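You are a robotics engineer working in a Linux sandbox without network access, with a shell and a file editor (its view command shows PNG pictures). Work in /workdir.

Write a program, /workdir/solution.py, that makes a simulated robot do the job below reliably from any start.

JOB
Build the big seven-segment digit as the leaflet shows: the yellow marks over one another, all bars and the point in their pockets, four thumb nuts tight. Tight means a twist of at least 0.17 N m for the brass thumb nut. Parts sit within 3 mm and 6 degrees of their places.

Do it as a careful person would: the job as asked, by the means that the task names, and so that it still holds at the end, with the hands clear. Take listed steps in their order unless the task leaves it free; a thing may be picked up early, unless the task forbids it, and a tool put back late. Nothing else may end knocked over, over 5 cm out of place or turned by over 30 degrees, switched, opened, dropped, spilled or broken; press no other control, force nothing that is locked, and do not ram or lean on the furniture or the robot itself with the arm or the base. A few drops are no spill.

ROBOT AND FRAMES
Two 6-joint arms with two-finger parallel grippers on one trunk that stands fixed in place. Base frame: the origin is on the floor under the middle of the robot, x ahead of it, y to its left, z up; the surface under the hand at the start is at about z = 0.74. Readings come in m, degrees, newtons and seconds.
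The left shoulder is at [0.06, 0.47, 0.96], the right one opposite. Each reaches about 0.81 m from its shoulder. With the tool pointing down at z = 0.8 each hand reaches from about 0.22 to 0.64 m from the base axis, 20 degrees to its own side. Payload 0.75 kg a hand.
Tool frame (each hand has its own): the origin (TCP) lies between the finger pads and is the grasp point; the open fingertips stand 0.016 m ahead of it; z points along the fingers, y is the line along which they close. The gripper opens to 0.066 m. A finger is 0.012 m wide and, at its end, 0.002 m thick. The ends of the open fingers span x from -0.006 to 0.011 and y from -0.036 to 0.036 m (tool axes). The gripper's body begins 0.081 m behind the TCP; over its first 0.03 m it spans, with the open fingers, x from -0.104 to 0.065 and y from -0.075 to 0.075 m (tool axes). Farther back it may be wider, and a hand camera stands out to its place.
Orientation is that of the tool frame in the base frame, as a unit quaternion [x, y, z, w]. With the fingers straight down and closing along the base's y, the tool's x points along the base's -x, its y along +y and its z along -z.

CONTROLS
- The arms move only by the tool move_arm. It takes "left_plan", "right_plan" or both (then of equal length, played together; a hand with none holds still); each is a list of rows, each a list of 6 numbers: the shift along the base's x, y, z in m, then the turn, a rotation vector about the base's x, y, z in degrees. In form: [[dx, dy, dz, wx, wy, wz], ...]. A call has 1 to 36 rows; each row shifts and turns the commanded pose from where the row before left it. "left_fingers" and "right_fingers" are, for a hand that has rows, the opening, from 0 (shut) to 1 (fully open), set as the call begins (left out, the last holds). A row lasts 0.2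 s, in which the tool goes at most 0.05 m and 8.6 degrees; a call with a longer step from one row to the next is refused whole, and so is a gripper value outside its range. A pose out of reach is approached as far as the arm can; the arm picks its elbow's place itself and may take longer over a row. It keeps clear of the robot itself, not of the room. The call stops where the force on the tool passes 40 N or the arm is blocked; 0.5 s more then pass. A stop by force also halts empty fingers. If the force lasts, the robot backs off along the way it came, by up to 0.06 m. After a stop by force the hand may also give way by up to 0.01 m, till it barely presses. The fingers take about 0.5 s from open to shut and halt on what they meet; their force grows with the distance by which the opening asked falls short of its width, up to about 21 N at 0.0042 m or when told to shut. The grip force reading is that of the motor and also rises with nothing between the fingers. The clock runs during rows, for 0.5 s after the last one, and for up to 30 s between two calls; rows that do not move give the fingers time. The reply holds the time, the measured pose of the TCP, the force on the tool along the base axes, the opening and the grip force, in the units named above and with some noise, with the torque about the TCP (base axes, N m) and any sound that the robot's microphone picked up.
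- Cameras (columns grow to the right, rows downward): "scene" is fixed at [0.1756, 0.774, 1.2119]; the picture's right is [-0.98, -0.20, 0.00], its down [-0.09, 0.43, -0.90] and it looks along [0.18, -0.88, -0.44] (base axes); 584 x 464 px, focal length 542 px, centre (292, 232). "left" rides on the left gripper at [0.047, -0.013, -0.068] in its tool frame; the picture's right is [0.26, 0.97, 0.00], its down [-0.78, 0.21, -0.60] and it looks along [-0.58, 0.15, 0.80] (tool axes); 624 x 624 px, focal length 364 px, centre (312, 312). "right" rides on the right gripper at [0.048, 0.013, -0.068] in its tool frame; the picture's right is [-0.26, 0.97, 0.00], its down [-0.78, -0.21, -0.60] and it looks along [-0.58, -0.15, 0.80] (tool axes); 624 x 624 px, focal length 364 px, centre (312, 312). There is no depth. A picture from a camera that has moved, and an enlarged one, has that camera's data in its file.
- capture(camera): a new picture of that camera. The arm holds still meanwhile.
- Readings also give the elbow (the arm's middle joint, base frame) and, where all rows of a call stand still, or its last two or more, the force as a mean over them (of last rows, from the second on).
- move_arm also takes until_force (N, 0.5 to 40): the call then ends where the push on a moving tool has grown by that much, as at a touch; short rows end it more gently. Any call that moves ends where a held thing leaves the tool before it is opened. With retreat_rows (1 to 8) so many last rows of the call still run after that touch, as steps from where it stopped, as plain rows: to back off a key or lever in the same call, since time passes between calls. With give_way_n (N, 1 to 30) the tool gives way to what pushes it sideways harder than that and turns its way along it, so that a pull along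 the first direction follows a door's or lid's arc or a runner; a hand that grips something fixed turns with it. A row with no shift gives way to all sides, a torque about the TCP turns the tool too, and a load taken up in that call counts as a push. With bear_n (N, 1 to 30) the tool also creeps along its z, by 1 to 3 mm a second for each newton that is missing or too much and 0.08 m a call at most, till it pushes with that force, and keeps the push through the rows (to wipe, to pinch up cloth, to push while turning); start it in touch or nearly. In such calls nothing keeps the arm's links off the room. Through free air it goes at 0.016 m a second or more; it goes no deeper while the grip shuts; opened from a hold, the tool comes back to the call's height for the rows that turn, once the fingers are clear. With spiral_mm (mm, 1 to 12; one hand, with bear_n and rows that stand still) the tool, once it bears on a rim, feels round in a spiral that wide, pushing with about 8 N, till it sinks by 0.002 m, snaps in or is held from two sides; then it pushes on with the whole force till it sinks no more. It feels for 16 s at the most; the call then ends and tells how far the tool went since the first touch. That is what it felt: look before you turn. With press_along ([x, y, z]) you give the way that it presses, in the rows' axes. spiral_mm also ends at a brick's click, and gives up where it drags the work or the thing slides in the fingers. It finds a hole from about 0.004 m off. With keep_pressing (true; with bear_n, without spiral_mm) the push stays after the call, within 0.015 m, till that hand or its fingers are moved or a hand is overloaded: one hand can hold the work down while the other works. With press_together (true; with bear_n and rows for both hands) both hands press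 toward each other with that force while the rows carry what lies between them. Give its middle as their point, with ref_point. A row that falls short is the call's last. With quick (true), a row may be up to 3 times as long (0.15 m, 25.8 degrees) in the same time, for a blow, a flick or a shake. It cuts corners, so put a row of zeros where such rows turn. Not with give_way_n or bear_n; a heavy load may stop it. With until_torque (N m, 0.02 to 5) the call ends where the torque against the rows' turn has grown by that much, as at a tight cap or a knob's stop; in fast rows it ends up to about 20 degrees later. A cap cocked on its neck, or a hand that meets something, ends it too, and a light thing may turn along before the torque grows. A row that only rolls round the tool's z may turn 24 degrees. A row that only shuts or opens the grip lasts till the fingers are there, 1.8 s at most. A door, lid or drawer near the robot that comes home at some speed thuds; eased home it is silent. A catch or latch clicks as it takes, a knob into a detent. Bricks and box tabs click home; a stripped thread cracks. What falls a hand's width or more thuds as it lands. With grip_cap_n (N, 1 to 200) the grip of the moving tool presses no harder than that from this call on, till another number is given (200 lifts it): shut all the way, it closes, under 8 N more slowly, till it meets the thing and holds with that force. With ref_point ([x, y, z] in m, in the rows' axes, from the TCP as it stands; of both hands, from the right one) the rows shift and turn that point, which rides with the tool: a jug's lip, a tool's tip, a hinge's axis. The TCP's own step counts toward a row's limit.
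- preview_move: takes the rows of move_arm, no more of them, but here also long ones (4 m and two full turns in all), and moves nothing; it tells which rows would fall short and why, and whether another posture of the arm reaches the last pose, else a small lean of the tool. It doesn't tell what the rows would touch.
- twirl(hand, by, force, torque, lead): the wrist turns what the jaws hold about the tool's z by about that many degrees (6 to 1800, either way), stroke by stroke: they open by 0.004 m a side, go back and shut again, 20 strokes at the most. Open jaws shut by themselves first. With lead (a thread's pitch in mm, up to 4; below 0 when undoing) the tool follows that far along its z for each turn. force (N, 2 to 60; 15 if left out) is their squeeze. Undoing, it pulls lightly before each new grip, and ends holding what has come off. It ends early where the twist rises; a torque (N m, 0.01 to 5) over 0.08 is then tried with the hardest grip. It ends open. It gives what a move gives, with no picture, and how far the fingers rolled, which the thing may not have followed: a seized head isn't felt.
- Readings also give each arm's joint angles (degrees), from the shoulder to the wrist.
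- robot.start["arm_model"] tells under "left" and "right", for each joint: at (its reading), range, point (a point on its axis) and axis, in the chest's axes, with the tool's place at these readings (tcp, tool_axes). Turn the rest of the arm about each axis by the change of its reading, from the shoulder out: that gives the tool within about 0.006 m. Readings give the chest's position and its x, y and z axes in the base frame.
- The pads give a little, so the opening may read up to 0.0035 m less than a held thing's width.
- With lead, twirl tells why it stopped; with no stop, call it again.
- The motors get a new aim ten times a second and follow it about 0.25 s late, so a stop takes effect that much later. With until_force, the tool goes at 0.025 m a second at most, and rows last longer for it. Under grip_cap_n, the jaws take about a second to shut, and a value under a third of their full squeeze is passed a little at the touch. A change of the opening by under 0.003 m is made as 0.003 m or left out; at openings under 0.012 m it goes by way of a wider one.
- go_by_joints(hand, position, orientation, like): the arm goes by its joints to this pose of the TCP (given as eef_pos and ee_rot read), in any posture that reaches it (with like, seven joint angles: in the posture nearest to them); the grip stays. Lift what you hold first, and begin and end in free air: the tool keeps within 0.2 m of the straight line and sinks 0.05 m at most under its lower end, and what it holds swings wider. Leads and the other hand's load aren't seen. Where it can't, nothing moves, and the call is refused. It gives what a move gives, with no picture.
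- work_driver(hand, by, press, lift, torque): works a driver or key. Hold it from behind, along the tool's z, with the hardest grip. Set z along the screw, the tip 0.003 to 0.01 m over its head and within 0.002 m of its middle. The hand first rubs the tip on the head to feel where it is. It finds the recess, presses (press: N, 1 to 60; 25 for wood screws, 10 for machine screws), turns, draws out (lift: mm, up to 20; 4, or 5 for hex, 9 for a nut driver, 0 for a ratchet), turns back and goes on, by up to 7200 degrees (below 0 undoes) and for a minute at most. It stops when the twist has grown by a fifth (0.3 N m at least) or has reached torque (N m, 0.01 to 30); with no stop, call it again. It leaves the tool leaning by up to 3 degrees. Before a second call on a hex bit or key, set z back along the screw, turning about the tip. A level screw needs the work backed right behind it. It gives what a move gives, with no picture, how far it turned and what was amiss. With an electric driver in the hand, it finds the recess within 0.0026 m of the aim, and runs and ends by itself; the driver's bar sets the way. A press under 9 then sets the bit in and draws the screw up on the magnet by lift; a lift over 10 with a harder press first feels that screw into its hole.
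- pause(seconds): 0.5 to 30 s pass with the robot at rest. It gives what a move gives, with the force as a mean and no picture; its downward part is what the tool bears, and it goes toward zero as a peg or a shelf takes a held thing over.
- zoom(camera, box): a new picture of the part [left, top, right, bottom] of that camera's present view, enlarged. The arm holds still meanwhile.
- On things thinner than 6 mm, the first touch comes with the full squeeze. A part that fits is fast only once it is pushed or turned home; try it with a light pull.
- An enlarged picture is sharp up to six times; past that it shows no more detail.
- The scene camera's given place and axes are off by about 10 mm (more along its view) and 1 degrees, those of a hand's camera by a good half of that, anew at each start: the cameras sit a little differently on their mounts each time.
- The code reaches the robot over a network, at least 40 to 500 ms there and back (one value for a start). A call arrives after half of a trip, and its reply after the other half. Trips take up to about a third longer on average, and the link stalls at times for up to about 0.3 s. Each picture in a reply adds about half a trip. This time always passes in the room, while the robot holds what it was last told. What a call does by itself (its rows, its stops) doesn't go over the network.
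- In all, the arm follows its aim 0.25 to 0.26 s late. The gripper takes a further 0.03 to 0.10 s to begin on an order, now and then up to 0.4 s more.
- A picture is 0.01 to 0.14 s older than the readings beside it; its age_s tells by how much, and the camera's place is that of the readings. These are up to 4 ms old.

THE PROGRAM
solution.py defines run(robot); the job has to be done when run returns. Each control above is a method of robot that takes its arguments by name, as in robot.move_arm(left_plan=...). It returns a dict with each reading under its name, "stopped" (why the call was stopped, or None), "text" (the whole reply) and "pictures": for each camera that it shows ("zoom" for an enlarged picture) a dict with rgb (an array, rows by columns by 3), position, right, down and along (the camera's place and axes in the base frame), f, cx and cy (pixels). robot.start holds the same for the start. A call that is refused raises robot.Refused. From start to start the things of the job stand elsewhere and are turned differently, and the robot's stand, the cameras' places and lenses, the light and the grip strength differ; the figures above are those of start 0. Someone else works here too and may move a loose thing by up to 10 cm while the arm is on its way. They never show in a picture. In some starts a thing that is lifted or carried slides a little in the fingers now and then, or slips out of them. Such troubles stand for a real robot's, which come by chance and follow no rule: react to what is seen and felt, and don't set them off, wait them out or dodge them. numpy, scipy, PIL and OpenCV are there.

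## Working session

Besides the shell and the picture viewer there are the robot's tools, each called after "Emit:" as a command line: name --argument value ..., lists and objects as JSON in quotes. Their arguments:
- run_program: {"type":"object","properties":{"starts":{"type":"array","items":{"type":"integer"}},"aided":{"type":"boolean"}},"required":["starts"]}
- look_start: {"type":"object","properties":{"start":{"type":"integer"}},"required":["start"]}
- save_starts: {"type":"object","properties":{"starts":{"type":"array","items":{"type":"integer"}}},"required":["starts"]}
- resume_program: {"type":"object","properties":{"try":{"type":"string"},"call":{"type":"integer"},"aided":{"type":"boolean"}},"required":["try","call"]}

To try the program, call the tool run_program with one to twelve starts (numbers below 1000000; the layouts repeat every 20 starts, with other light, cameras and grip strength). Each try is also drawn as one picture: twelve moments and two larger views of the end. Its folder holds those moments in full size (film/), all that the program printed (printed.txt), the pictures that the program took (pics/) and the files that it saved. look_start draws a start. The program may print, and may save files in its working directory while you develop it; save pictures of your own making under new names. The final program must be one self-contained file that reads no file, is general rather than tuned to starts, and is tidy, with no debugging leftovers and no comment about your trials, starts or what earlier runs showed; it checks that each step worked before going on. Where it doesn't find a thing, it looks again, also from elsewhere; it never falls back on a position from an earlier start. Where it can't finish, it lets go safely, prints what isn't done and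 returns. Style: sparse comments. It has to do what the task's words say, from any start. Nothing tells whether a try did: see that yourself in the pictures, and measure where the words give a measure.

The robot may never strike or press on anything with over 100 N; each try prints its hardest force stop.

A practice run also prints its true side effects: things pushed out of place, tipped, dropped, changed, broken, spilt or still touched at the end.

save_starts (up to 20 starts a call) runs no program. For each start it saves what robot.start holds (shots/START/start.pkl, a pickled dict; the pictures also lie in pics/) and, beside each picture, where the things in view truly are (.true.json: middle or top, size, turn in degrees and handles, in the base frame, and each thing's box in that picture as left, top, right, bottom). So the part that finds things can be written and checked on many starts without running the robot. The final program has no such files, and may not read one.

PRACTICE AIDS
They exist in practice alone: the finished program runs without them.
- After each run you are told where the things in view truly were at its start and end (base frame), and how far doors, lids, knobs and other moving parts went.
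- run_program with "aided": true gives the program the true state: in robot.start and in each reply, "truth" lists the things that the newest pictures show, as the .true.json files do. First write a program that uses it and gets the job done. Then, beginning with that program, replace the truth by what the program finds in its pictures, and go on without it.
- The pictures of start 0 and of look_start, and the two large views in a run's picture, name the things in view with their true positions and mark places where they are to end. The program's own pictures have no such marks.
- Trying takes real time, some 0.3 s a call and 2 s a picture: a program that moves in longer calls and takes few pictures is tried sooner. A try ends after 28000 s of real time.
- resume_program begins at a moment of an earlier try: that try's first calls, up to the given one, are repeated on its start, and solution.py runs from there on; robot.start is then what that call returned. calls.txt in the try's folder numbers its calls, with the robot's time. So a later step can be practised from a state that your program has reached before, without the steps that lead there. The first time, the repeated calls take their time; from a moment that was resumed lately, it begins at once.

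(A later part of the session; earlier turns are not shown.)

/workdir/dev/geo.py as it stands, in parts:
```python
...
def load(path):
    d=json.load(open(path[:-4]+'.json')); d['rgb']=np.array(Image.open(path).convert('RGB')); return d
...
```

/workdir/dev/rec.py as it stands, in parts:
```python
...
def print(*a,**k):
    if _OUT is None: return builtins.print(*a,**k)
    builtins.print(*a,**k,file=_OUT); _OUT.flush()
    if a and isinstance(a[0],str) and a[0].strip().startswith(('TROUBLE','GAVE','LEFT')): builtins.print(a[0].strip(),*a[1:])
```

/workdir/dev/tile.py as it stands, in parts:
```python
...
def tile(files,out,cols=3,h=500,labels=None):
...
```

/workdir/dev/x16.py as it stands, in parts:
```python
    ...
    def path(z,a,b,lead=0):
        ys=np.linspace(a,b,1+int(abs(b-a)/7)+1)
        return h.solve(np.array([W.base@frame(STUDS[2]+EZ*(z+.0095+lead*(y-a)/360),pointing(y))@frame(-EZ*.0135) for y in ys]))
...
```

Emit:
run_program --starts '[600,601,602,603,604,605,606,607,608,609,610,611]'

```text
start 600: the program ran to its end; ended at 2358 s after 1115 calls; force stops 0; side effects: none; picture: runs/038_start600/film.png
truly, at the start (base frame, m): green lamp board middle [0.385, 0.075, 0.765], turned -90.0 degrees; black reflector middle [0.385, -0.235, 0.759], turned -90.0 degrees; red decimal point middle [0.452, -0.435, 0.76], turned 37.0 degrees; red segment bar middle [0.295, -0.345, 0.76], turned -90.0 degrees; red segment bar middle [0.295, -0.42, 0.76], turned -90.0 degrees; red segment bar middle [0.347, -0.345, 0.76], turned -90.0 degrees; red segment bar middle [0.347, -0.42, 0.76], turned -90.0 degrees; red segment bar middle [0.399, -0.345, 0.76], turned -90.0 degrees; red segment bar middle [0.399, -0.42, 0.76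], turned -90.0 degrees; red segment bar middle [0.451, -0.345, 0.76], turned -90.0 degrees; white spacer middle [0.385, 0.21, 0.759], turned -107.0 degrees; white spacer middle [0.445, 0.201, 0.759], turned 56.0 degrees; white spacer middle [0.338, 0.251, 0.759], turned -104.0 degrees; white spacer middle [0.269, 0.297, 0.759], turned -108.0 degrees; brass thumb nut middle [0.293, 0.231, 0.756], turned 104.0 degrees; brass thumb nut middle [0.31, 0.321, 0.747], turned -73.0 degrees
truly, at the end (base frame, m): green lamp board middle [0.385, -0.078, 0.789], turned -91.0 degrees; black reflector middle [0.385, -0.078, 0.793], turned -91.0 degrees; red decimal point middle [0.328, -0.125, 0.794], turned 19.0 degrees; red segment bar middle [0.414, -0.05, 0.794], turned 179.0 degrees; red segment bar middle [0.356, -0.105, 0.794], turned 179.0 degrees; red segment bar middle [0.329, -0.077, 0.794], turned -91.0 degrees; red segment bar middle [0.358, -0.049, 0.794], turned 179.0 degrees; red segment bar middle [0.385, -0.078, 0.794], turned -91.0 degrees; red segment bar middle [0.413, -0.106, 0.794], turned 179.0 degrees; red segment bar middle [0.441, -0.079, 0.794], turned -91.0 degrees; brass thumb nut middle [0.476, -0.128, 0.811], turned -107.0 degrees; brass thumb nut middle [0.292, -0.123, 0.811], turned 122.0 degrees; brass thumb nut middle [0.295, -0.027, 0.811], turned -165.0 degrees; brass thumb nut middle [0.479, -0.032, 0.811], turned 117.0 degrees
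A nut is down after 6.2 turns of the fingers, with a twist of up to 0.50 N m.
A nut is down after 6.4 turns of the fingers, with a twist of up to 0.38 N m.
A nut is down after 6.4 turns of the fingers, with a twist of up to 0.26 N m.
A nut is down after 6.2 turns of the fingers, with a twist of up to 0.42 N m.
The digit is built and its four nuts are tight.

start 601: the program ran to its end; ended at 2282 s after 1019 calls; force stops 0; side effects: none; picture: runs/038_start601/film.png
truly, at the start (base frame, m): green lamp board middle [0.385, 0.175, 0.765], turned -90.0 degrees; black reflector middle [0.385, -0.135, 0.759], turned -90.0 degrees; red decimal point middle [0.482, -0.258, 0.76], turned -120.0 degrees; red segment bar middle [0.295, -0.245, 0.76], turned -90.0 degrees; red segment bar middle [0.298, -0.305, 0.76], turned -175.0 degrees; red segment bar middle [0.481, -0.322, 0.76], turned 130.0 degrees; red segment bar middle [0.347, -0.32, 0.76], turned -90.0 degrees; red segment bar middle [0.399, -0.245, 0.76], turned -90.0 degrees; red segment bar middle [0.413, -0.309, 0.76], turned -6.0 degrees; red segment bar middle [0.451, -0.245, 0.76], turned -90.0 degrees; white spacer middle [0.301, 0.27, 0.759], turned 46.0 degrees; white spacer middle [0.322, 0.422, 0.747], turned 164.0 degrees; white spacer middle [0.352, 0.418, 0.75], turned 82.0 degrees; white spacer middle [0.469, 0.282, 0.759], turned 90.0 degrees; brass thumb nut middle [0.301, 0.35, 0.756], turned 90.0 degrees; brass thumb nut middle [0.344, 0.289, 0.756], turned -95.0 degrees
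truly, at the end (base frame, m): green lamp board middle [0.386, 0.022, 0.789], turned -90.0 degrees; black reflector middle [0.386, 0.022, 0.793], turned -90.0 degrees; red decimal point middle [0.33, -0.027, 0.794], turned -28.0 degrees; red segment bar middle [0.33, 0.022, 0.794], turned -90.0 degrees; red segment bar middle [0.414, -0.006, 0.794], turned 0.0 degrees; red segment bar middle [0.358, -0.007, 0.794], turned 0.0 degrees; red segment bar middle [0.357, 0.049, 0.794], turned -180.0 degrees; red segment bar middle [0.386, 0.022, 0.794], turned -90.0 degrees; red segment bar middle [0.413, 0.05, 0.794], turned -180.0 degrees; red segment bar middle [0.442, 0.022, 0.794], turned -90.0 degrees; white spacer middle [0.479, -0.026, 0.771], turned 154.0 degrees; white spacer middle [0.294, -0.027, 0.771], turned 69.0 degrees; brass thumb nut middle [0.294, 0.07, 0.811], turned 38.0 degrees; brass thumb nut middle [0.478, 0.071, 0.811], turned 166.0 degrees; brass thumb nut middle [0.294, -0.026, 0.811], turned 63.0 degrees; brass thumb nut middle [0.478, -0.025, 0.811], turned -21.0 degrees
A nut is down after 6.2 turns of the fingers, with a twist of up to 0.42 N m.
A nut is down after 6.1 turns of the fingers, with a twist of up to 0.51 N m.
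A nut is down after 6.3 turns of the fingers, with a twist of up to 0.38 N m.
A nut is down after 6.5 turns of the fingers, with a twist of up to 0.30 N m.
The digit is built and its four nuts are tight.

start 602: the program ran to its end; ended at 2477 s after 1161 calls; force stops 0; side effects: none; picture: runs/038_start602/film.png
truly, at the start (base frame, m): green lamp board middle [0.385, 0.075, 0.765], turned -90.0 degrees; black reflector middle [0.385, -0.235, 0.759], turned -90.0 degrees; red decimal point middle [0.478, -0.373, 0.76], turned 87.0 degrees; red segment bar middle [0.295, -0.345, 0.76], turned -90.0 degrees; red segment bar middle [0.295, -0.42, 0.76], turned -90.0 degrees; red segment bar middle [0.347, -0.345, 0.76], turned -90.0 degrees; red segment bar middle [0.347, -0.42, 0.76], turned -90.0 degrees; red segment bar middle [0.399, -0.345, 0.76], turned -90.0 degrees; red segment bar middle [0.482, -0.431, 0.76], turned -140.0 degrees; red segment bar middle [0.451, -0.345, 0.76], turned -90.0 degrees; white spacer middle [0.341, 0.25, 0.759], turned 137.0 degrees; white spacer middle [0.374, 0.169, 0.759], turned 19.0 degrees; white spacer middle [0.342, 0.203, 0.759], turned -98.0 degrees; white spacer middle [0.476, 0.318, 0.747], turned -177.0 degrees; brass thumb nut middle [0.281, 0.242, 0.756], turned -95.0 degrees; brass thumb nut middle [0.354, 0.308, 0.752], turned 155.0 degrees
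truly, at the end (base frame, m): green lamp board middle [0.389, -0.078, 0.789], turned -91.0 degrees; black reflector middle [0.39, -0.077, 0.793], turned -91.0 degrees; red decimal point middle [0.333, -0.125, 0.794], turned -63.0 degrees; red segment bar middle [0.361, -0.105, 0.794], turned 179.0 degrees; red segment bar middle [0.362, -0.049, 0.794], turned 179.0 degrees; red segment bar middle [0.334, -0.076, 0.794], turned -91.0 degrees; red segment bar middle [0.419, -0.05, 0.794], turned 179.0 degrees; red segment bar middle [0.39, -0.077, 0.794], turned -91.0 degrees; red segment bar middle [0.418, -0.106, 0.794], turned 179.0 degrees; white spacer middle [0.299, -0.028, 0.771], turned 170.0 degrees; white spacer middle [0.482, -0.031, 0.771], turned 65.0 degrees; brass thumb nut middle [0.298, -0.028, 0.811], turned -134.0 degrees; brass thumb nut middle [0.297, -0.124, 0.811], turned 25.0 degrees; brass thumb nut middle [0.482, -0.031, 0.811], turned -88.0 degrees
A nut is down after 6.6 turns of the fingers, with a twist of up to 0.35 N m.
A nut is down after 6.2 turns of the fingers, with a twist of up to 0.52 N m.
A nut is down after 6.2 turns of the fingers, with a twist of up to 0.53 N m.
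A nut is down after 6.2 turns of the fingers, with a twist of up to 0.38 N m.
The digit is built and its four nuts are tight.

start 603: the program ran to its end; ended at 3123 s after 1326 calls; force stops 0; side effects: none; picture: runs/038_start603/film.png
truly, at the start (base frame, m): green lamp board middle [0.485, 0.125, 0.765], turned -90.0 degrees; black reflector middle [0.485, -0.185, 0.759], turned -90.0 degrees; red decimal point middle [0.573, -0.393, 0.76], turned 62.0 degrees; red segment bar middle [0.395, -0.295, 0.76], turned -90.0 degrees; red segment bar middle [0.398, -0.383, 0.76], turned -54.0 degrees; red segment bar middle [0.447, -0.295, 0.76], turned -90.0 degrees; red segment bar middle [0.442, -0.384, 0.76], turned -87.0 degrees; red segment bar middle [0.499, -0.295, 0.76], turned -90.0 degrees; red segment bar middle [0.499, -0.37, 0.76], turned -90.0 degrees; red segment bar middle [0.567, -0.3, 0.76], turned -74.0 degrees; white spacer middle [0.491, 0.252, 0.759], turned -47.0 degrees; white spacer middle [0.447, 0.278, 0.759], turned 3.0 degrees; white spacer middle [0.403, 0.337, 0.759], turned -86.0 degrees; white spacer middle [0.572, 0.28, 0.759], turned -56.0 degrees; brass thumb nut middle [0.449, 0.342, 0.756], turned 27.0 degrees; brass thumb nut middle [0.549, 0.358, 0.751], turned 147.0 degrees
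truly, at the end (base frame, m): green lamp board middle [0.488, -0.035, 0.789], turned -93.0 degrees; black reflector middle [0.488, -0.034, 0.793], turned -93.0 degrees; red decimal point middle [0.43, -0.079, 0.794], turned 60.0 degrees; red segment bar middle [0.432, -0.032, 0.794], turned 87.0 degrees; red segment bar middle [0.458, -0.061, 0.794], turned -3.0 degrees; red segment bar middle [0.488, -0.035, 0.794], turned -93.0 degrees; red segment bar middle [0.461, -0.005, 0.794], turned 177.0 degrees; red segment bar middle [0.544, -0.037, 0.794], turned -93.0 degrees; red segment bar middle [0.514, -0.063, 0.794], turned 177.0 degrees; red segment bar middle [0.517, -0.008, 0.794], turned 177.0 degrees; brass thumb nut middle [0.399, 0.018, 0.811], turned 12.0 degrees; brass thumb nut middle [0.394, -0.078, 0.811], turned -89.0 degrees; brass thumb nut middle [0.583, 0.008, 0.811], turned -52.0 degrees; brass thumb nut middle [0.578, -0.088, 0.811], turned -121.0 degrees
A nut is down after 7.4 turns of the fingers, with a twist of up to 0.29 N m.
A nut is down after 6.3 turns of the fingers, with a twist of up to 0.45 N m.
A nut is down after 6.2 turns of the fingers, with a twist of up to 0.42 N m.
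A nut is down after 6.4 turns of the fingers, with a twist of up to 0.18 N m.
The digit is built and its four nuts are tight.

start 604: the program ran to its end; ended at 2710 s after 1369 calls; force stops 0; side effects: none; picture: runs/038_start604/film.png
truly, at the start (base frame, m): green lamp board middle [0.404, 0.122, 0.764], turned 92.0 degrees; black reflector middle [0.485, -0.185, 0.759], turned -90.0 degrees; red decimal point middle [0.551, -0.37, 0.76], turned 90.0 degrees; red segment bar middle [0.395, -0.295, 0.76], turned -90.0 degrees; red segment bar middle [0.395, -0.37, 0.76], turned -90.0 degrees; red segment bar middle [0.447, -0.295, 0.76], turned -90.0 degrees; red segment bar middle [0.449, -0.384, 0.76], turned 127.0 degrees; red segment bar middle [0.499, -0.295, 0.76], turned -90.0 degrees; red segment bar middle [0.499, -0.37, 0.76], turned -90.0 degrees; red segment bar middle [0.55, -0.326, 0.76], turned -179.0 degrees; white spacer middle [0.401, 0.232, 0.759], turned 90.0 degrees; white spacer middle [0.456, 0.374, 0.75], turned 0.0 degrees; white spacer middle [0.517, 0.371, 0.747], turned 180.0 degrees; white spacer middle [0.569, 0.232, 0.759], turned 90.0 degrees; brass thumb nut middle [0.407, 0.349, 0.756], turned 136.0 degrees; brass thumb nut middle [0.514, 0.311, 0.756], turned -29.0 degrees
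truly, at the end (base frame, m): green lamp board middle [0.49, -0.032, 0.789], turned -92.0 degrees; black reflector middle [0.49, -0.032, 0.793], turned -92.0 degrees; red decimal point middle [0.432, -0.078, 0.794], turned 70.0 degrees; red segment bar middle [0.463, -0.004, 0.794], turned 178.0 degrees; red segment bar middle [0.49, -0.032, 0.794], turned 88.0 degrees; red segment bar middle [0.461, -0.059, 0.794], turned -2.0 degrees; red segment bar middle [0.546, -0.034, 0.794], turned 88.0 degrees; red segment bar middle [0.519, -0.005, 0.794], turned -2.0 degrees; red segment bar middle [0.517, -0.061, 0.794], turned -2.0 degrees; white spacer middle [0.4, 0.02, 0.771], turned 75.0 degrees; white spacer middle [0.584, 0.013, 0.771], turned 134.0 degrees; brass thumb nut middle [0.396, -0.077, 0.811], turned -29.0 degrees; brass thumb nut middle [0.584, 0.013, 0.811], turned 103.0 degrees; brass thumb nut middle [0.58, -0.083, 0.811], turned -20.0 degrees
A nut is down after 7.3 turns of the fingers, with a twist of up to 0.20 N m.
A nut is down after 7.0 turns of the fingers, with a twist of up to 0.31 N m.
A nut is down after 7.9 turns of the fingers, with a twist of up to 0.33 N m.
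A nut is down after 6.5 turns of the fingers, with a twist of up to 0.32 N m.
The digit is built and its four nuts are tight.

start 605: the program ran to its end; ended at 2502 s after 1239 calls; force stops 0; side effects: none; picture: runs/038_start605/film.png
truly, at the start (base frame, m): green lamp board middle [0.435, 0.025, 0.765], turned -90.0 degrees; black reflector middle [0.435, -0.285, 0.759], turned -90.0 degrees; red decimal point middle [0.531, -0.414, 0.76], turned 67.0 degrees; red segment bar middle [0.345, -0.395, 0.76], turned -90.0 degrees; red segment bar middle [0.344, -0.486, 0.76], turned -115.0 degrees; red segment bar middle [0.397, -0.395, 0.76], turned -90.0 degrees; red segment bar middle [0.397, -0.47, 0.76], turned -90.0 degrees; red segment bar middle [0.449, -0.395, 0.76], turned -90.0 degrees; red segment bar middle [0.449, -0.47, 0.76], turned -90.0 degrees; red segment bar middle [0.501, -0.395, 0.76], turned -90.0 degrees; white spacer middle [0.356, 0.237, 0.759], turned 28.0 degrees; white spacer middle [0.451, 0.248, 0.759], turned 108.0 degrees; white spacer middle [0.437, 0.111, 0.759], turned -24.0 degrees; white spacer middle [0.326, 0.269, 0.747], turned -13.0 degrees; brass thumb nut middle [0.351, 0.152, 0.756], turned -128.0 degrees; brass thumb nut middle [0.475, 0.15, 0.756], turned -170.0 degrees
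truly, at the end (base frame, m): green lamp board middle [0.436, -0.13, 0.789], turned -90.0 degrees; black reflector middle [0.436, -0.131, 0.793], turned -90.0 degrees; red segment bar middle [0.38, -0.131, 0.794], turned -90.0 degrees; red segment bar middle [0.408, -0.103, 0.794], turned -180.0 degrees; white spacer middle [0.344, -0.083, 0.771], turned -34.0 degrees; brass thumb nut middle [0.344, -0.178, 0.811], turned 163.0 degrees; digit base middle [0.436, -0.13, 0.783], turned -90.0 degrees; digit kit board middle [0.436, -0.13, 0.748], turned -90.0 degrees
A nut is down after 6.2 turns of the fingers, with a twist of up to 0.37 N m.
A nut is down after 6.2 turns of the fingers, with a twist of up to 0.45 N m.
A nut is down after 6.2 turns of the fingers, with a twist of up to 0.50 N m.
A nut is down after 6.2 turns of the fingers, with a twist of up to 0.51 N m.
The digit is built and its four nuts are tight.

start 606: the program ran to its end; ended at 3329 s after 1308 calls; force stops 0; side effects: none; picture: runs/038_start606/film.png
truly, at the start (base frame, m): green lamp board middle [0.485, 0.125, 0.765], turned -90.0 degrees; black reflector middle [0.485, -0.185, 0.759], turned -90.0 degrees; red decimal point middle [0.57, -0.296, 0.76], turned -34.0 degrees; red segment bar middle [0.395, -0.295, 0.76], turned -90.0 degrees; red segment bar middle [0.395, -0.37, 0.76], turned -90.0 degrees; red segment bar middle [0.447, -0.295, 0.76], turned -90.0 degrees; red segment bar middle [0.455, -0.363, 0.76], turned -81.0 degrees; red segment bar middle [0.499, -0.295, 0.76], turned -90.0 degrees; red segment bar middle [0.575, -0.389, 0.76], turned -126.0 degrees; red segment bar middle [0.549, -0.341, 0.76], turned 174.0 degrees;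 white spacer middle [0.513, 0.337, 0.759], turned -18.0 degrees; white spacer middle [0.529, 0.209, 0.759], turned 9.0 degrees; white spacer middle [0.536, 0.26, 0.759], turned 46.0 degrees; white spacer middle [0.561, 0.227, 0.759], turned -22.0 degrees; brass thumb nut middle [0.423, 0.298, 0.756], turned -14.0 degrees; brass thumb nut middle [0.436, 0.374, 0.747], turned -2.0 degrees
truly, at the end (base frame, m): green lamp board middle [0.488, -0.036, 0.789], turned -91.0 degrees; black reflector middle [0.487, -0.036, 0.793], turned -91.0 degrees; red segment bar middle [0.431, -0.035, 0.794], turned 89.0 degrees; red segment bar middle [0.46, -0.007, 0.794], turned 179.0 degrees; red segment bar middle [0.487, -0.036, 0.794], turned -91.0 degrees; red segment bar middle [0.515, -0.008, 0.794], turned -1.0 degrees; red segment bar middle [0.543, -0.036, 0.794], turned -91.0 degrees; red segment bar middle [0.459, -0.063, 0.794], turned 179.0 degrees; red segment bar middle [0.515, -0.064, 0.794], turned 179.0 degrees; white spacer middle [0.581, 0.012, 0.771], turned 23.0 degrees; brass thumb nut middle [0.579, -0.085, 0.811], turned 66.0 degrees; brass thumb nut middle [0.395, -0.082, 0.811], turned 172.0 degrees; brass thumb nut middle [0.396, 0.014, 0.811], turned -71.0 degrees; brass thumb nut middle [0.58, 0.011, 0.811], turned -97.0 degrees
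A nut is down after 6.3 turns of the fingers, with a twist of up to 0.30 N m.
A nut is down after 6.8 turns of the fingers, with a twist of up to 0.32 N m.
A nut is down after 6.3 turns of the fingers, with a twist of up to 0.44 N m.
A nut is down after 6.3 turns of the fingers, with a twist of up to 0.33 N m.
The digit is built and its four nuts are tight.

start 607: the program ran to its end; ended at 2389 s after 1198 calls; force stops 0; side effects: none; picture: runs/038_start607/film.png
truly, at the start (base frame, m): green lamp board middle [0.435, 0.125, 0.765], turned -90.0 degrees; black reflector middle [0.435, -0.185, 0.759], turned -90.0 degrees; red decimal point middle [0.51, -0.349, 0.76], turned -52.0 degrees; red segment bar middle [0.345, -0.295, 0.76], turned -90.0 degrees; red segment bar middle [0.35, -0.352, 0.76], turned -179.0 degrees; red segment bar middle [0.397, -0.295, 0.76], turned -90.0 degrees; red segment bar middle [0.397, -0.37, 0.76], turned -90.0 degrees; red segment bar middle [0.449, -0.295, 0.76], turned -90.0 degrees; red segment bar middle [0.449, -0.37, 0.76], turned -90.0 degrees; red segment bar middle [0.501, -0.295, 0.76], turned -90.0 degrees; white spacer middle [0.354, 0.371, 0.75], turned 94.0 degrees; white spacer middle [0.425, 0.37, 0.747], turned 2.0 degrees; white spacer middle [0.385, 0.295, 0.759], turned -102.0 degrees; white spacer middle [0.516, 0.261, 0.759], turned -82.0 degrees; brass thumb nut middle [0.389, 0.216, 0.756], turned 5.0 degrees; brass thumb nut middle [0.502, 0.358, 0.751], turned 146.0 degrees
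truly, at the end (base frame, m): green lamp board middle [0.439, -0.031, 0.789], turned -92.0 degrees; black reflector middle [0.439, -0.031, 0.793], turned -92.0 degrees; red decimal point middle [0.381, -0.077, 0.794], turned -69.0 degrees; red segment bar middle [0.468, -0.004, 0.794], turned 178.0 degrees; red segment bar middle [0.412, -0.002, 0.794], turned -2.0 degrees; red segment bar middle [0.383, -0.029, 0.794], turned -92.0 degrees; red segment bar middle [0.41, -0.058, 0.794], turned 178.0 degrees; red segment bar middle [0.439, -0.031, 0.794], turned -92.0 degrees; red segment bar middle [0.465, -0.06, 0.794], turned 177.0 degrees; red segment bar middle [0.494, -0.033, 0.794], turned 88.0 degrees; white spacer middle [0.349, 0.021, 0.771], turned 61.0 degrees; white spacer middle [0.533, 0.013, 0.771], turned 165.0 degrees; brass thumb nut middle [0.529, -0.083, 0.811], turned 0.0 degrees; brass thumb nut middle [0.345, -0.075, 0.811], turned -106.0 degrees; brass thumb nut middle [0.35, 0.021, 0.811], turned 142.0 degrees; brass thumb nut middle [0.533, 0.013, 0.811], turned 10.0 degrees
A nut is down after 7.5 turns of the fingers, with a twist of up to 0.22 N m.
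A nut is down after 6.5 turns of the fingers, with a twist of up to 0.33 N m.
A nut is down after 6.2 turns of the fingers, with a twist of up to 0.42 N m.
A nut is down after 6.2 turns of the fingers, with a twist of up to 0.44 N m.
The digit is built and its four nuts are tight.

start 608: the program ran to its end; ended at 2563 s after 1235 calls; force stops 0; side effects: none; picture: runs/038_start608/film.png
truly, at the start (base frame, m): green lamp board middle [0.385, 0.125, 0.765], turned -90.0 degrees; black reflector middle [0.385, -0.185, 0.759], turned -90.0 degrees; red decimal point middle [0.469, -0.359, 0.76], turned 144.0 degrees; red segment bar middle [0.286, -0.301, 0.76], turned -146.0 degrees; red segment bar middle [0.295, -0.37, 0.76], turned -90.0 degrees; red segment bar middle [0.347, -0.295, 0.76], turned -90.0 degrees; red segment bar middle [0.347, -0.37, 0.76], turned -90.0 degrees; red segment bar middle [0.385, -0.314, 0.76], turned -71.0 degrees; red segment bar middle [0.408, -0.38, 0.76], turned 17.0 degrees; red segment bar middle [0.451, -0.295, 0.76], turned -90.0 degrees; white spacer middle [0.421, 0.229, 0.759], turned 106.0 degrees; white spacer middle [0.288, 0.209, 0.759], turned -179.0 degrees; white spacer middle [0.329, 0.248, 0.759], turned -91.0 degrees; white spacer middle [0.462, 0.342, 0.759], turned -82.0 degrees; brass thumb nut middle [0.415, 0.374, 0.747], turned -113.0 degrees; brass thumb nut middle [0.369, 0.267, 0.756], turned 39.0 degrees
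truly, at the end (base frame, m): green lamp board middle [0.386, -0.032, 0.789], turned -91.0 degrees; black reflector middle [0.386, -0.032, 0.793], turned -91.0 degrees; red decimal point middle [0.329, -0.078, 0.794], turned -51.0 degrees; red segment bar middle [0.33, -0.031, 0.794], turned -91.0 degrees; red segment bar middle [0.359, -0.003, 0.794], turned 179.0 degrees; red segment bar middle [0.386, -0.032, 0.794], turned -91.0 degrees; red segment bar middle [0.413, -0.06, 0.794], turned 179.0 degrees; red segment bar middle [0.414, -0.005, 0.794], turned -1.0 degrees; red segment bar middle [0.357, -0.059, 0.794], turned -1.0 degrees; red segment bar middle [0.442, -0.033, 0.794], turned 89.0 degrees; brass thumb nut middle [0.295, 0.018, 0.811], turned -34.0 degrees; brass thumb nut middle [0.477, -0.082, 0.811], turned -119.0 degrees; brass thumb nut middle [0.293, -0.078, 0.811], turned 169.0 degrees; brass thumb nut middle [0.479, 0.014, 0.811], turned 153.0 degrees
A nut is down after 6.1 turns of the fingers, with a twist of up to 0.58 N m.
A nut is down after 6.4 turns of the fingers, with a twist of up to 0.39 N m.
A nut is down after 6.3 turns of the fingers, with a twist of up to 0.42 N m.
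A nut is down after 6.2 turns of the fingers, with a twist of up to 0.46 N m.
The digit is built and its four nuts are tight.

start 609: the program ran to its end; ended at 2921 s after 1291 calls; force stops 0; side effects: none; picture: runs/038_start609/film.png
truly, at the start (base frame, m): green lamp board middle [0.435, 0.125, 0.765], turned -90.0 degrees; black reflector middle [0.435, -0.185, 0.759], turned -90.0 degrees; red decimal point middle [0.534, -0.388, 0.76], turned -64.0 degrees; red segment bar middle [0.345, -0.295, 0.76], turned -90.0 degrees; red segment bar middle [0.345, -0.37, 0.76], turned -90.0 degrees; red segment bar middle [0.397, -0.295, 0.76], turned -90.0 degrees; red segment bar middle [0.397, -0.37, 0.76], turned -90.0 degrees; red segment bar middle [0.449, -0.295, 0.76], turned -90.0 degrees; red segment bar middle [0.449, -0.37, 0.76], turned -90.0 degrees; red segment bar middle [0.501, -0.295, 0.76], turned -90.0 degrees; white spacer middle [0.366, 0.368, 0.747], turned 166.0 degrees; white spacer middle [0.45, 0.319, 0.759], turned -109.0 degrees; white spacer middle [0.395, 0.303, 0.759], turned -154.0 degrees; white spacer middle [0.519, 0.232, 0.759], turned 90.0 degrees; brass thumb nut middle [0.451, 0.271, 0.756], turned 36.0 degrees; brass thumb nut middle [0.347, 0.248, 0.756], turned -71.0 degrees
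truly, at the end (base frame, m): green lamp board middle [0.44, -0.035, 0.789], turned -91.0 degrees; black reflector middle [0.44, -0.035, 0.793], turned -91.0 degrees; red decimal point middle [0.383, -0.082, 0.794], turned -64.0 degrees; red segment bar middle [0.469, -0.008, 0.794], turned 179.0 degrees; red segment bar middle [0.412, -0.063, 0.794], turned 179.0 degrees; red segment bar middle [0.385, -0.034, 0.794], turned -92.0 degrees; red segment bar middle [0.413, -0.007, 0.794], turned 178.0 degrees; red segment bar middle [0.44, -0.035, 0.794], turned -92.0 degrees; red segment bar middle [0.468, -0.064, 0.794], turned 179.0 degrees; red segment bar middle [0.496, -0.037, 0.794], turned -91.0 degrees; white spacer middle [0.349, 0.015, 0.771], turned -106.0 degrees; brass thumb nut middle [0.534, 0.01, 0.811], turned -76.0 degrees; brass thumb nut middle [0.35, 0.015, 0.811], turned -33.0 degrees; brass thumb nut middle [0.347, -0.081, 0.811], turned 179.0 degrees
A nut is down after 7.4 turns of the fingers, with a twist of up to 0.26 N m.
A nut is down after 6.1 turns of the fingers, with a twist of up to 0.46 N m.
A nut is down after 6.3 turns of the fingers, with a twist of up to 0.42 N m.
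A nut is down after 6.7 turns of the fingers, with a twist of up to 0.28 N m.
The digit is built and its four nuts are tight.

start 610: the program ran to its end; ended at 3143 s after 1485 calls; force stops 0; side effects: none; picture: runs/038_start610/film.png
truly, at the start (base frame, m): green lamp board middle [0.51, 0.083, 0.765], turned -84.0 degrees; black reflector middle [0.535, -0.235, 0.759], turned -90.0 degrees; red decimal point middle [0.634, -0.411, 0.76], turned 12.0 degrees; red segment bar middle [0.445, -0.345, 0.76], turned -90.0 degrees; red segment bar middle [0.445, -0.42, 0.76], turned -90.0 degrees; red segment bar middle [0.497, -0.345, 0.76], turned -90.0 degrees; red segment bar middle [0.497, -0.42, 0.76], turned -90.0 degrees; red segment bar middle [0.549, -0.345, 0.76], turned -90.0 degrees; red segment bar middle [0.549, -0.42, 0.76], turned -90.0 degrees; red segment bar middle [0.628, -0.358, 0.76], turned 18.0 degrees; white spacer middle [0.528, 0.264, 0.759], turned 93.0 degrees; white spacer middle [0.518, 0.215, 0.759], turned -173.0 degrees; white spacer middle [0.598, 0.208, 0.759], turned -32.0 degrees; white spacer middle [0.42, 0.188, 0.759], turned 147.0 degrees; brass thumb nut middle [0.43, 0.298, 0.756], turned -16.0 degrees; brass thumb nut middle [0.594, 0.308, 0.751], turned -4.0 degrees
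truly, at the end (base frame, m): green lamp board middle [0.535, -0.08, 0.789], turned -90.0 degrees; black reflector middle [0.534, -0.081, 0.793], turned -90.0 degrees; red decimal point middle [0.478, -0.129, 0.794], turned 43.0 degrees; red segment bar middle [0.478, -0.081, 0.794], turned 90.0 degrees; red segment bar middle [0.506, -0.109, 0.794], turned 0.0 degrees; red segment bar middle [0.534, -0.081, 0.794], turned -90.0 degrees; red segment bar middle [0.506, -0.053, 0.794], turned 180.0 degrees; red segment bar middle [0.59, -0.08, 0.794], turned -90.0 degrees; red segment bar middle [0.562, -0.053, 0.794], turned -180.0 degrees; red segment bar middle [0.562, -0.109, 0.794], turned 0.0 degrees; brass thumb nut middle [0.626, -0.128, 0.811], turned 140.0 degrees; brass thumb nut middle [0.442, -0.129, 0.811], turned 172.0 degrees; brass thumb nut middle [0.442, -0.033, 0.811], turned -14.0 degrees; brass thumb nut middle [0.626, -0.032, 0.811], turned -20.0 degrees
A nut is down after 6.4 turns of the fingers, with a twist of up to 0.30 N m.
A nut is down after 6.2 turns of the fingers, with a twist of up to 0.37 N m.
A nut is down after 7.0 turns of the fingers, with a twist of up to 0.40 N m.
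A nut is down after 6.6 turns of the fingers, with a twist of up to 0.26 N m.
The digit is built and its four nuts are tight.

start 611: the program ran to its end; ended at 2931 s after 1314 calls; force stops 0; side effects: none; picture: runs/038_start611/film.png
truly, at the start (base frame, m): green lamp board middle [0.435, 0.175, 0.765], turned -90.0 degrees; black reflector middle [0.435, -0.135, 0.759], turned -90.0 degrees; red decimal point middle [0.485, -0.241, 0.76], turned 119.0 degrees; red segment bar middle [0.345, -0.245, 0.76], turned -90.0 degrees; red segment bar middle [0.345, -0.32, 0.76], turned -90.0 degrees; red segment bar middle [0.397, -0.245, 0.76], turned -90.0 degrees; red segment bar middle [0.39, -0.335, 0.76], turned 1.0 degrees; red segment bar middle [0.449, -0.245, 0.76], turned -90.0 degrees; red segment bar middle [0.449, -0.32, 0.76], turned -90.0 degrees; red segment bar middle [0.534, -0.254, 0.76], turned -145.0 degrees; white spacer middle [0.498, 0.396, 0.759], turned 91.0 degrees; white spacer middle [0.459, 0.415, 0.75], turned 26.0 degrees; white spacer middle [0.393, 0.409, 0.75], turned -162.0 degrees; white spacer middle [0.519, 0.282, 0.759], turned 90.0 degrees; brass thumb nut middle [0.342, 0.408, 0.751], turned -59.0 degrees; brass thumb nut middle [0.4, 0.291, 0.756], turned -7.0 degrees
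truly, at the end (base frame, m): green lamp board middle [0.439, 0.021, 0.789], turned -91.0 degrees; black reflector middle [0.438, 0.02, 0.793], turned -91.0 degrees; red decimal point middle [0.381, -0.027, 0.794], turned 118.0 degrees; red segment bar middle [0.383, 0.021, 0.794], turned -91.0 degrees; red segment bar middle [0.411, 0.048, 0.794], turned -1.0 degrees; red segment bar middle [0.439, 0.02, 0.794], turned -91.0 degrees; red segment bar middle [0.41, -0.008, 0.794], turned -1.0 degrees; red segment bar middle [0.494, 0.019, 0.794], turned -91.0 degrees; red segment bar middle [0.466, -0.008, 0.794], turned -1.0 degrees; red segment bar middle [0.467, 0.048, 0.794], turned -1.0 degrees; brass thumb nut middle [0.346, -0.026, 0.811], turned 39.0 degrees; brass thumb nut middle [0.532, 0.067, 0.811], turned 171.0 degrees; brass thumb nut middle [0.348, 0.07, 0.811], turned 30.0 degrees; brass thumb nut middle [0.53, -0.029, 0.811], turned 138.0 degrees
A nut is down after 6.3 turns of the fingers, with a twist of up to 0.29 N m.
A nut is down after 6.4 turns of the fingers, with a twist of up to 0.34 N m.
A nut is down after 7.1 turns of the fingers, with a twist of up to 0.29 N m.
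A nut is down after 6.3 turns of the fingers, with a twist of up to 0.45 N m.
The digit is built and its four nuts are tight.
```

```bash
cd /workdir; ls runs/038_start605 runs/038_start605/film; ls runs/038_start605/pics | tail -5; python3 -c "
from PIL import Image
import glob
for f in sorted(glob.glob('runs/038_start605/film/*'))[-3:]: print(f,Image.open(f).size)"; cat dev/tile.py
```

```text
runs/038_start605:
calls.txt
film
film.png
pics
printed.txt
solution.py

runs/038_start605/film:
00_0s.png
01_57s.png
02_128s.png
03_220s.png
04_350s.png
05_553s.png
06_902s.png
07_1114s.png
08_1374s.png
09_1690s.png
10_2079s.png
11_2502s.png
978_right.png
987_right.json
987_right.png
998_right.json
998_right.png
runs/038_start605/film/09_1690s.png (640, 400)
runs/038_start605/film/10_2079s.png (640, 400)
runs/038_start605/film/11_2502s.png (640, 400)
import sys, numpy as np, cv2
from PIL import Image
def tile(files,out,cols=3,h=500,labels=None):
    ims=[]
    for i,f in enumerate(files):
        im=np.array(Image.open(f).convert('RGB')) if isinstance(f,str) else f.copy()
        im=cv2.resize(im,(int(im.shape[1]*h/im.shape[0]),h),interpolation=cv2.INTER_AREA if im.shape[0]>h else cv2.INTER_CUBIC)
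        lab=labels[i] if labels else (f.split('/')[-1][:-4] if isinstance(f,str) else str(i))
        cv2.putText(im,lab,(5,16),0,0.55,(255,255,0),2)
        ims.append(im)
    rows=[np.hstack(ims[i:i+cols]) for i in range(0,len(ims),cols)]
    w=max(r.shape[1] for r in rows)
    rows=[np.pad(r,((0,0),(0,w-r.shape[1]),(0,0))) for r in rows]
    Image.fromarray(np.vstack(rows)).save(out,quality=88)
if __name__=='__main__':
    tile(sys.argv[4:],sys.argv[1],int(sys.argv[2]),int(sys.argv[3]))
```

View /workdir/runs/038_start605/film.png

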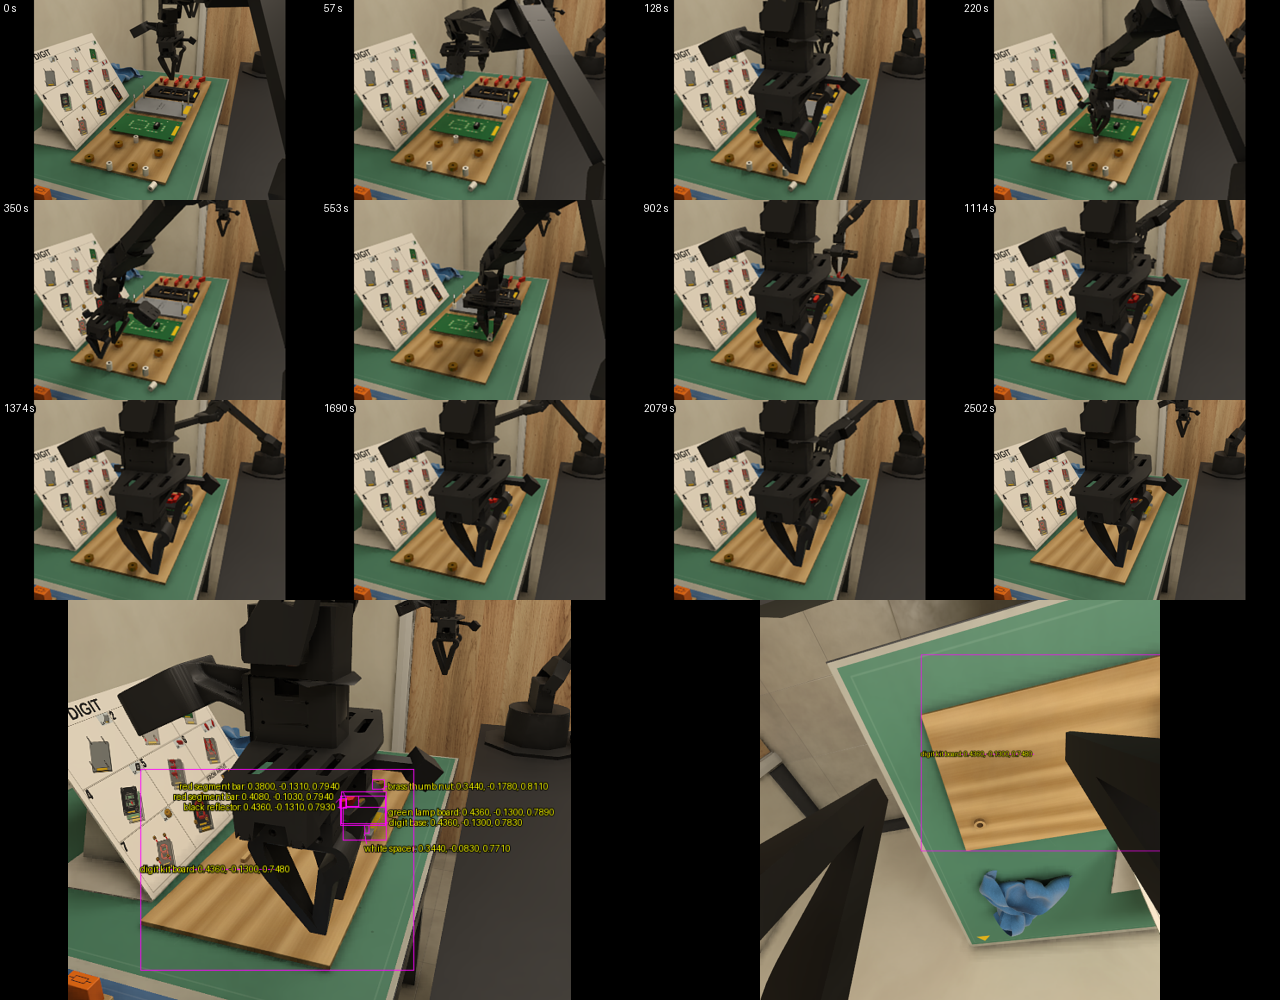

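```bash
cd /workdir && cat > dev/ends.py <<'E'
import sys,glob,os,json,numpy as np
from PIL import Image
from tile import tile
ims=[];labs=[]
for d in sorted(glob.glob('/workdir/runs/'+sys.argv[1]+'_*')):
    F=sorted(glob.glob(d+'/pics/*.png'),key=lambda f:int(os.path.basename(f).split('_')[0]))[-14:]
    def score(f):
        j=json.load(open(f[:-4]+'.json')); return j.get('position',j.get('camera_position',[0,0,0]))[2]
    F=[f for f in F if 'zoom' not in f]
    f=[f for f in F if score(f)>.955][-1:] or [max(F,key=score)]
    im=np.array(Image.open(f[0]).convert('RGB'))[0:400,100:524]
    ims.append(im); labs.append(d[-3:]+' '+os.path.basename(f[0])[:4]+'/'+os.path.basename(F[-1])[:4])
tile(ims,'/workdir/view/a.jpg',4,400,labs)
E
cat runs/038_start605/pics/998_right.json | head -c 600; cd dev && python3 ends.py 038
```

```text
{"position": [0.4932, -0.2084, 0.8888], "right": [-0.6692, 0.7407, -0.0595], "down": [0.5933, 0.5808, 0.5574], "along": [0.4474, 0.3377, -0.828], "f": 364.5, "cx": 312.0, "cy": 312.0, "age_s": 0.102}
```

View /workdir/view/a.jpg

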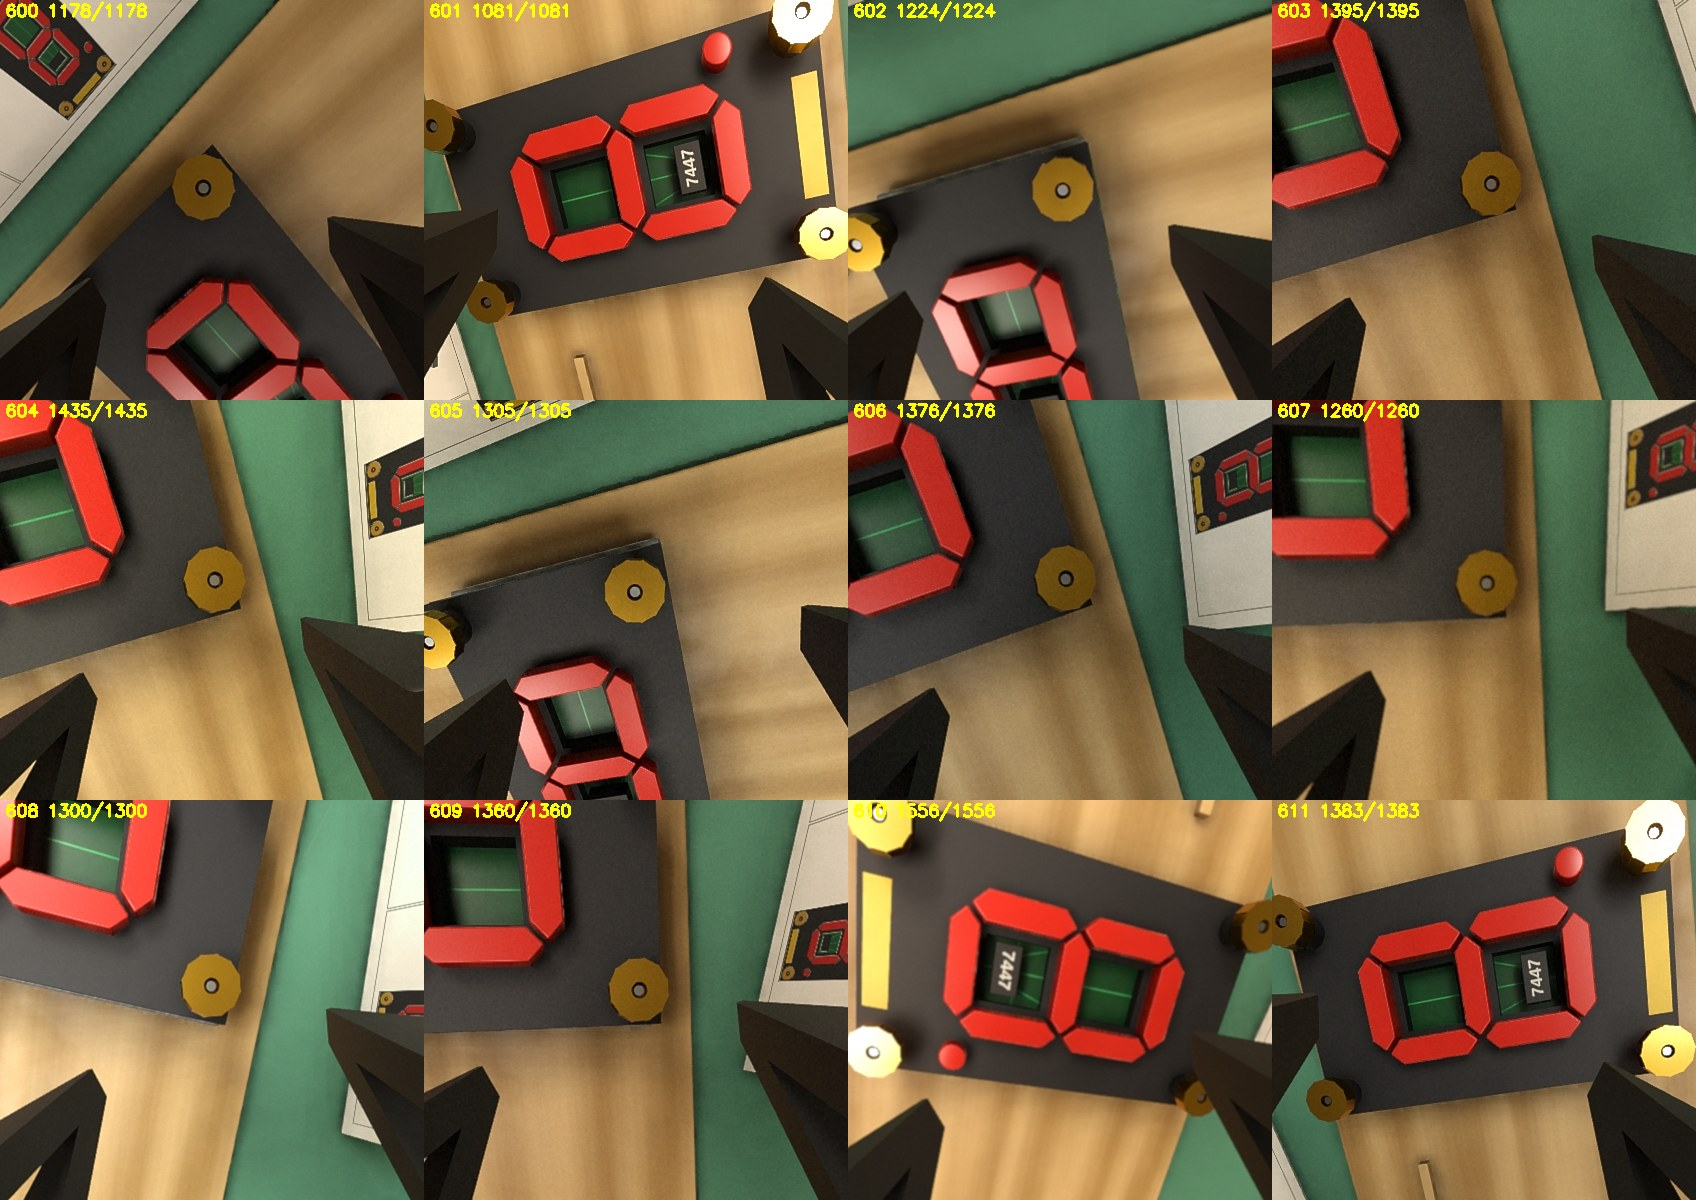

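```bash
cd /workdir && cat > dev/ends.py <<'E'
import sys,glob,os,json,numpy as np
from PIL import Image
from tile import tile
ims=[];labs=[]
for d in sorted(glob.glob('/workdir/runs/'+sys.argv[1]+'_*')):
    F=sorted(glob.glob(d+'/pics/*.png'),key=lambda f:int(os.path.basename(f).split('_')[0]))[-5:]
    f=max(F,key=lambda f:json.load(open(f[:-4]+'.json'))['position'][2])
    im=np.array(Image.open(f).convert('RGB'))[0:420,50:574]
    ims.append(im); labs.append(d[-3:]+' '+os.path.basename(f)[:4]+'/'+os.path.basename(F[-1])[:4])
tile(ims,'/workdir/view/a.jpg',4,330,labs)
E
cd dev && python3 ends.py 038
```

```text
(no output)
```

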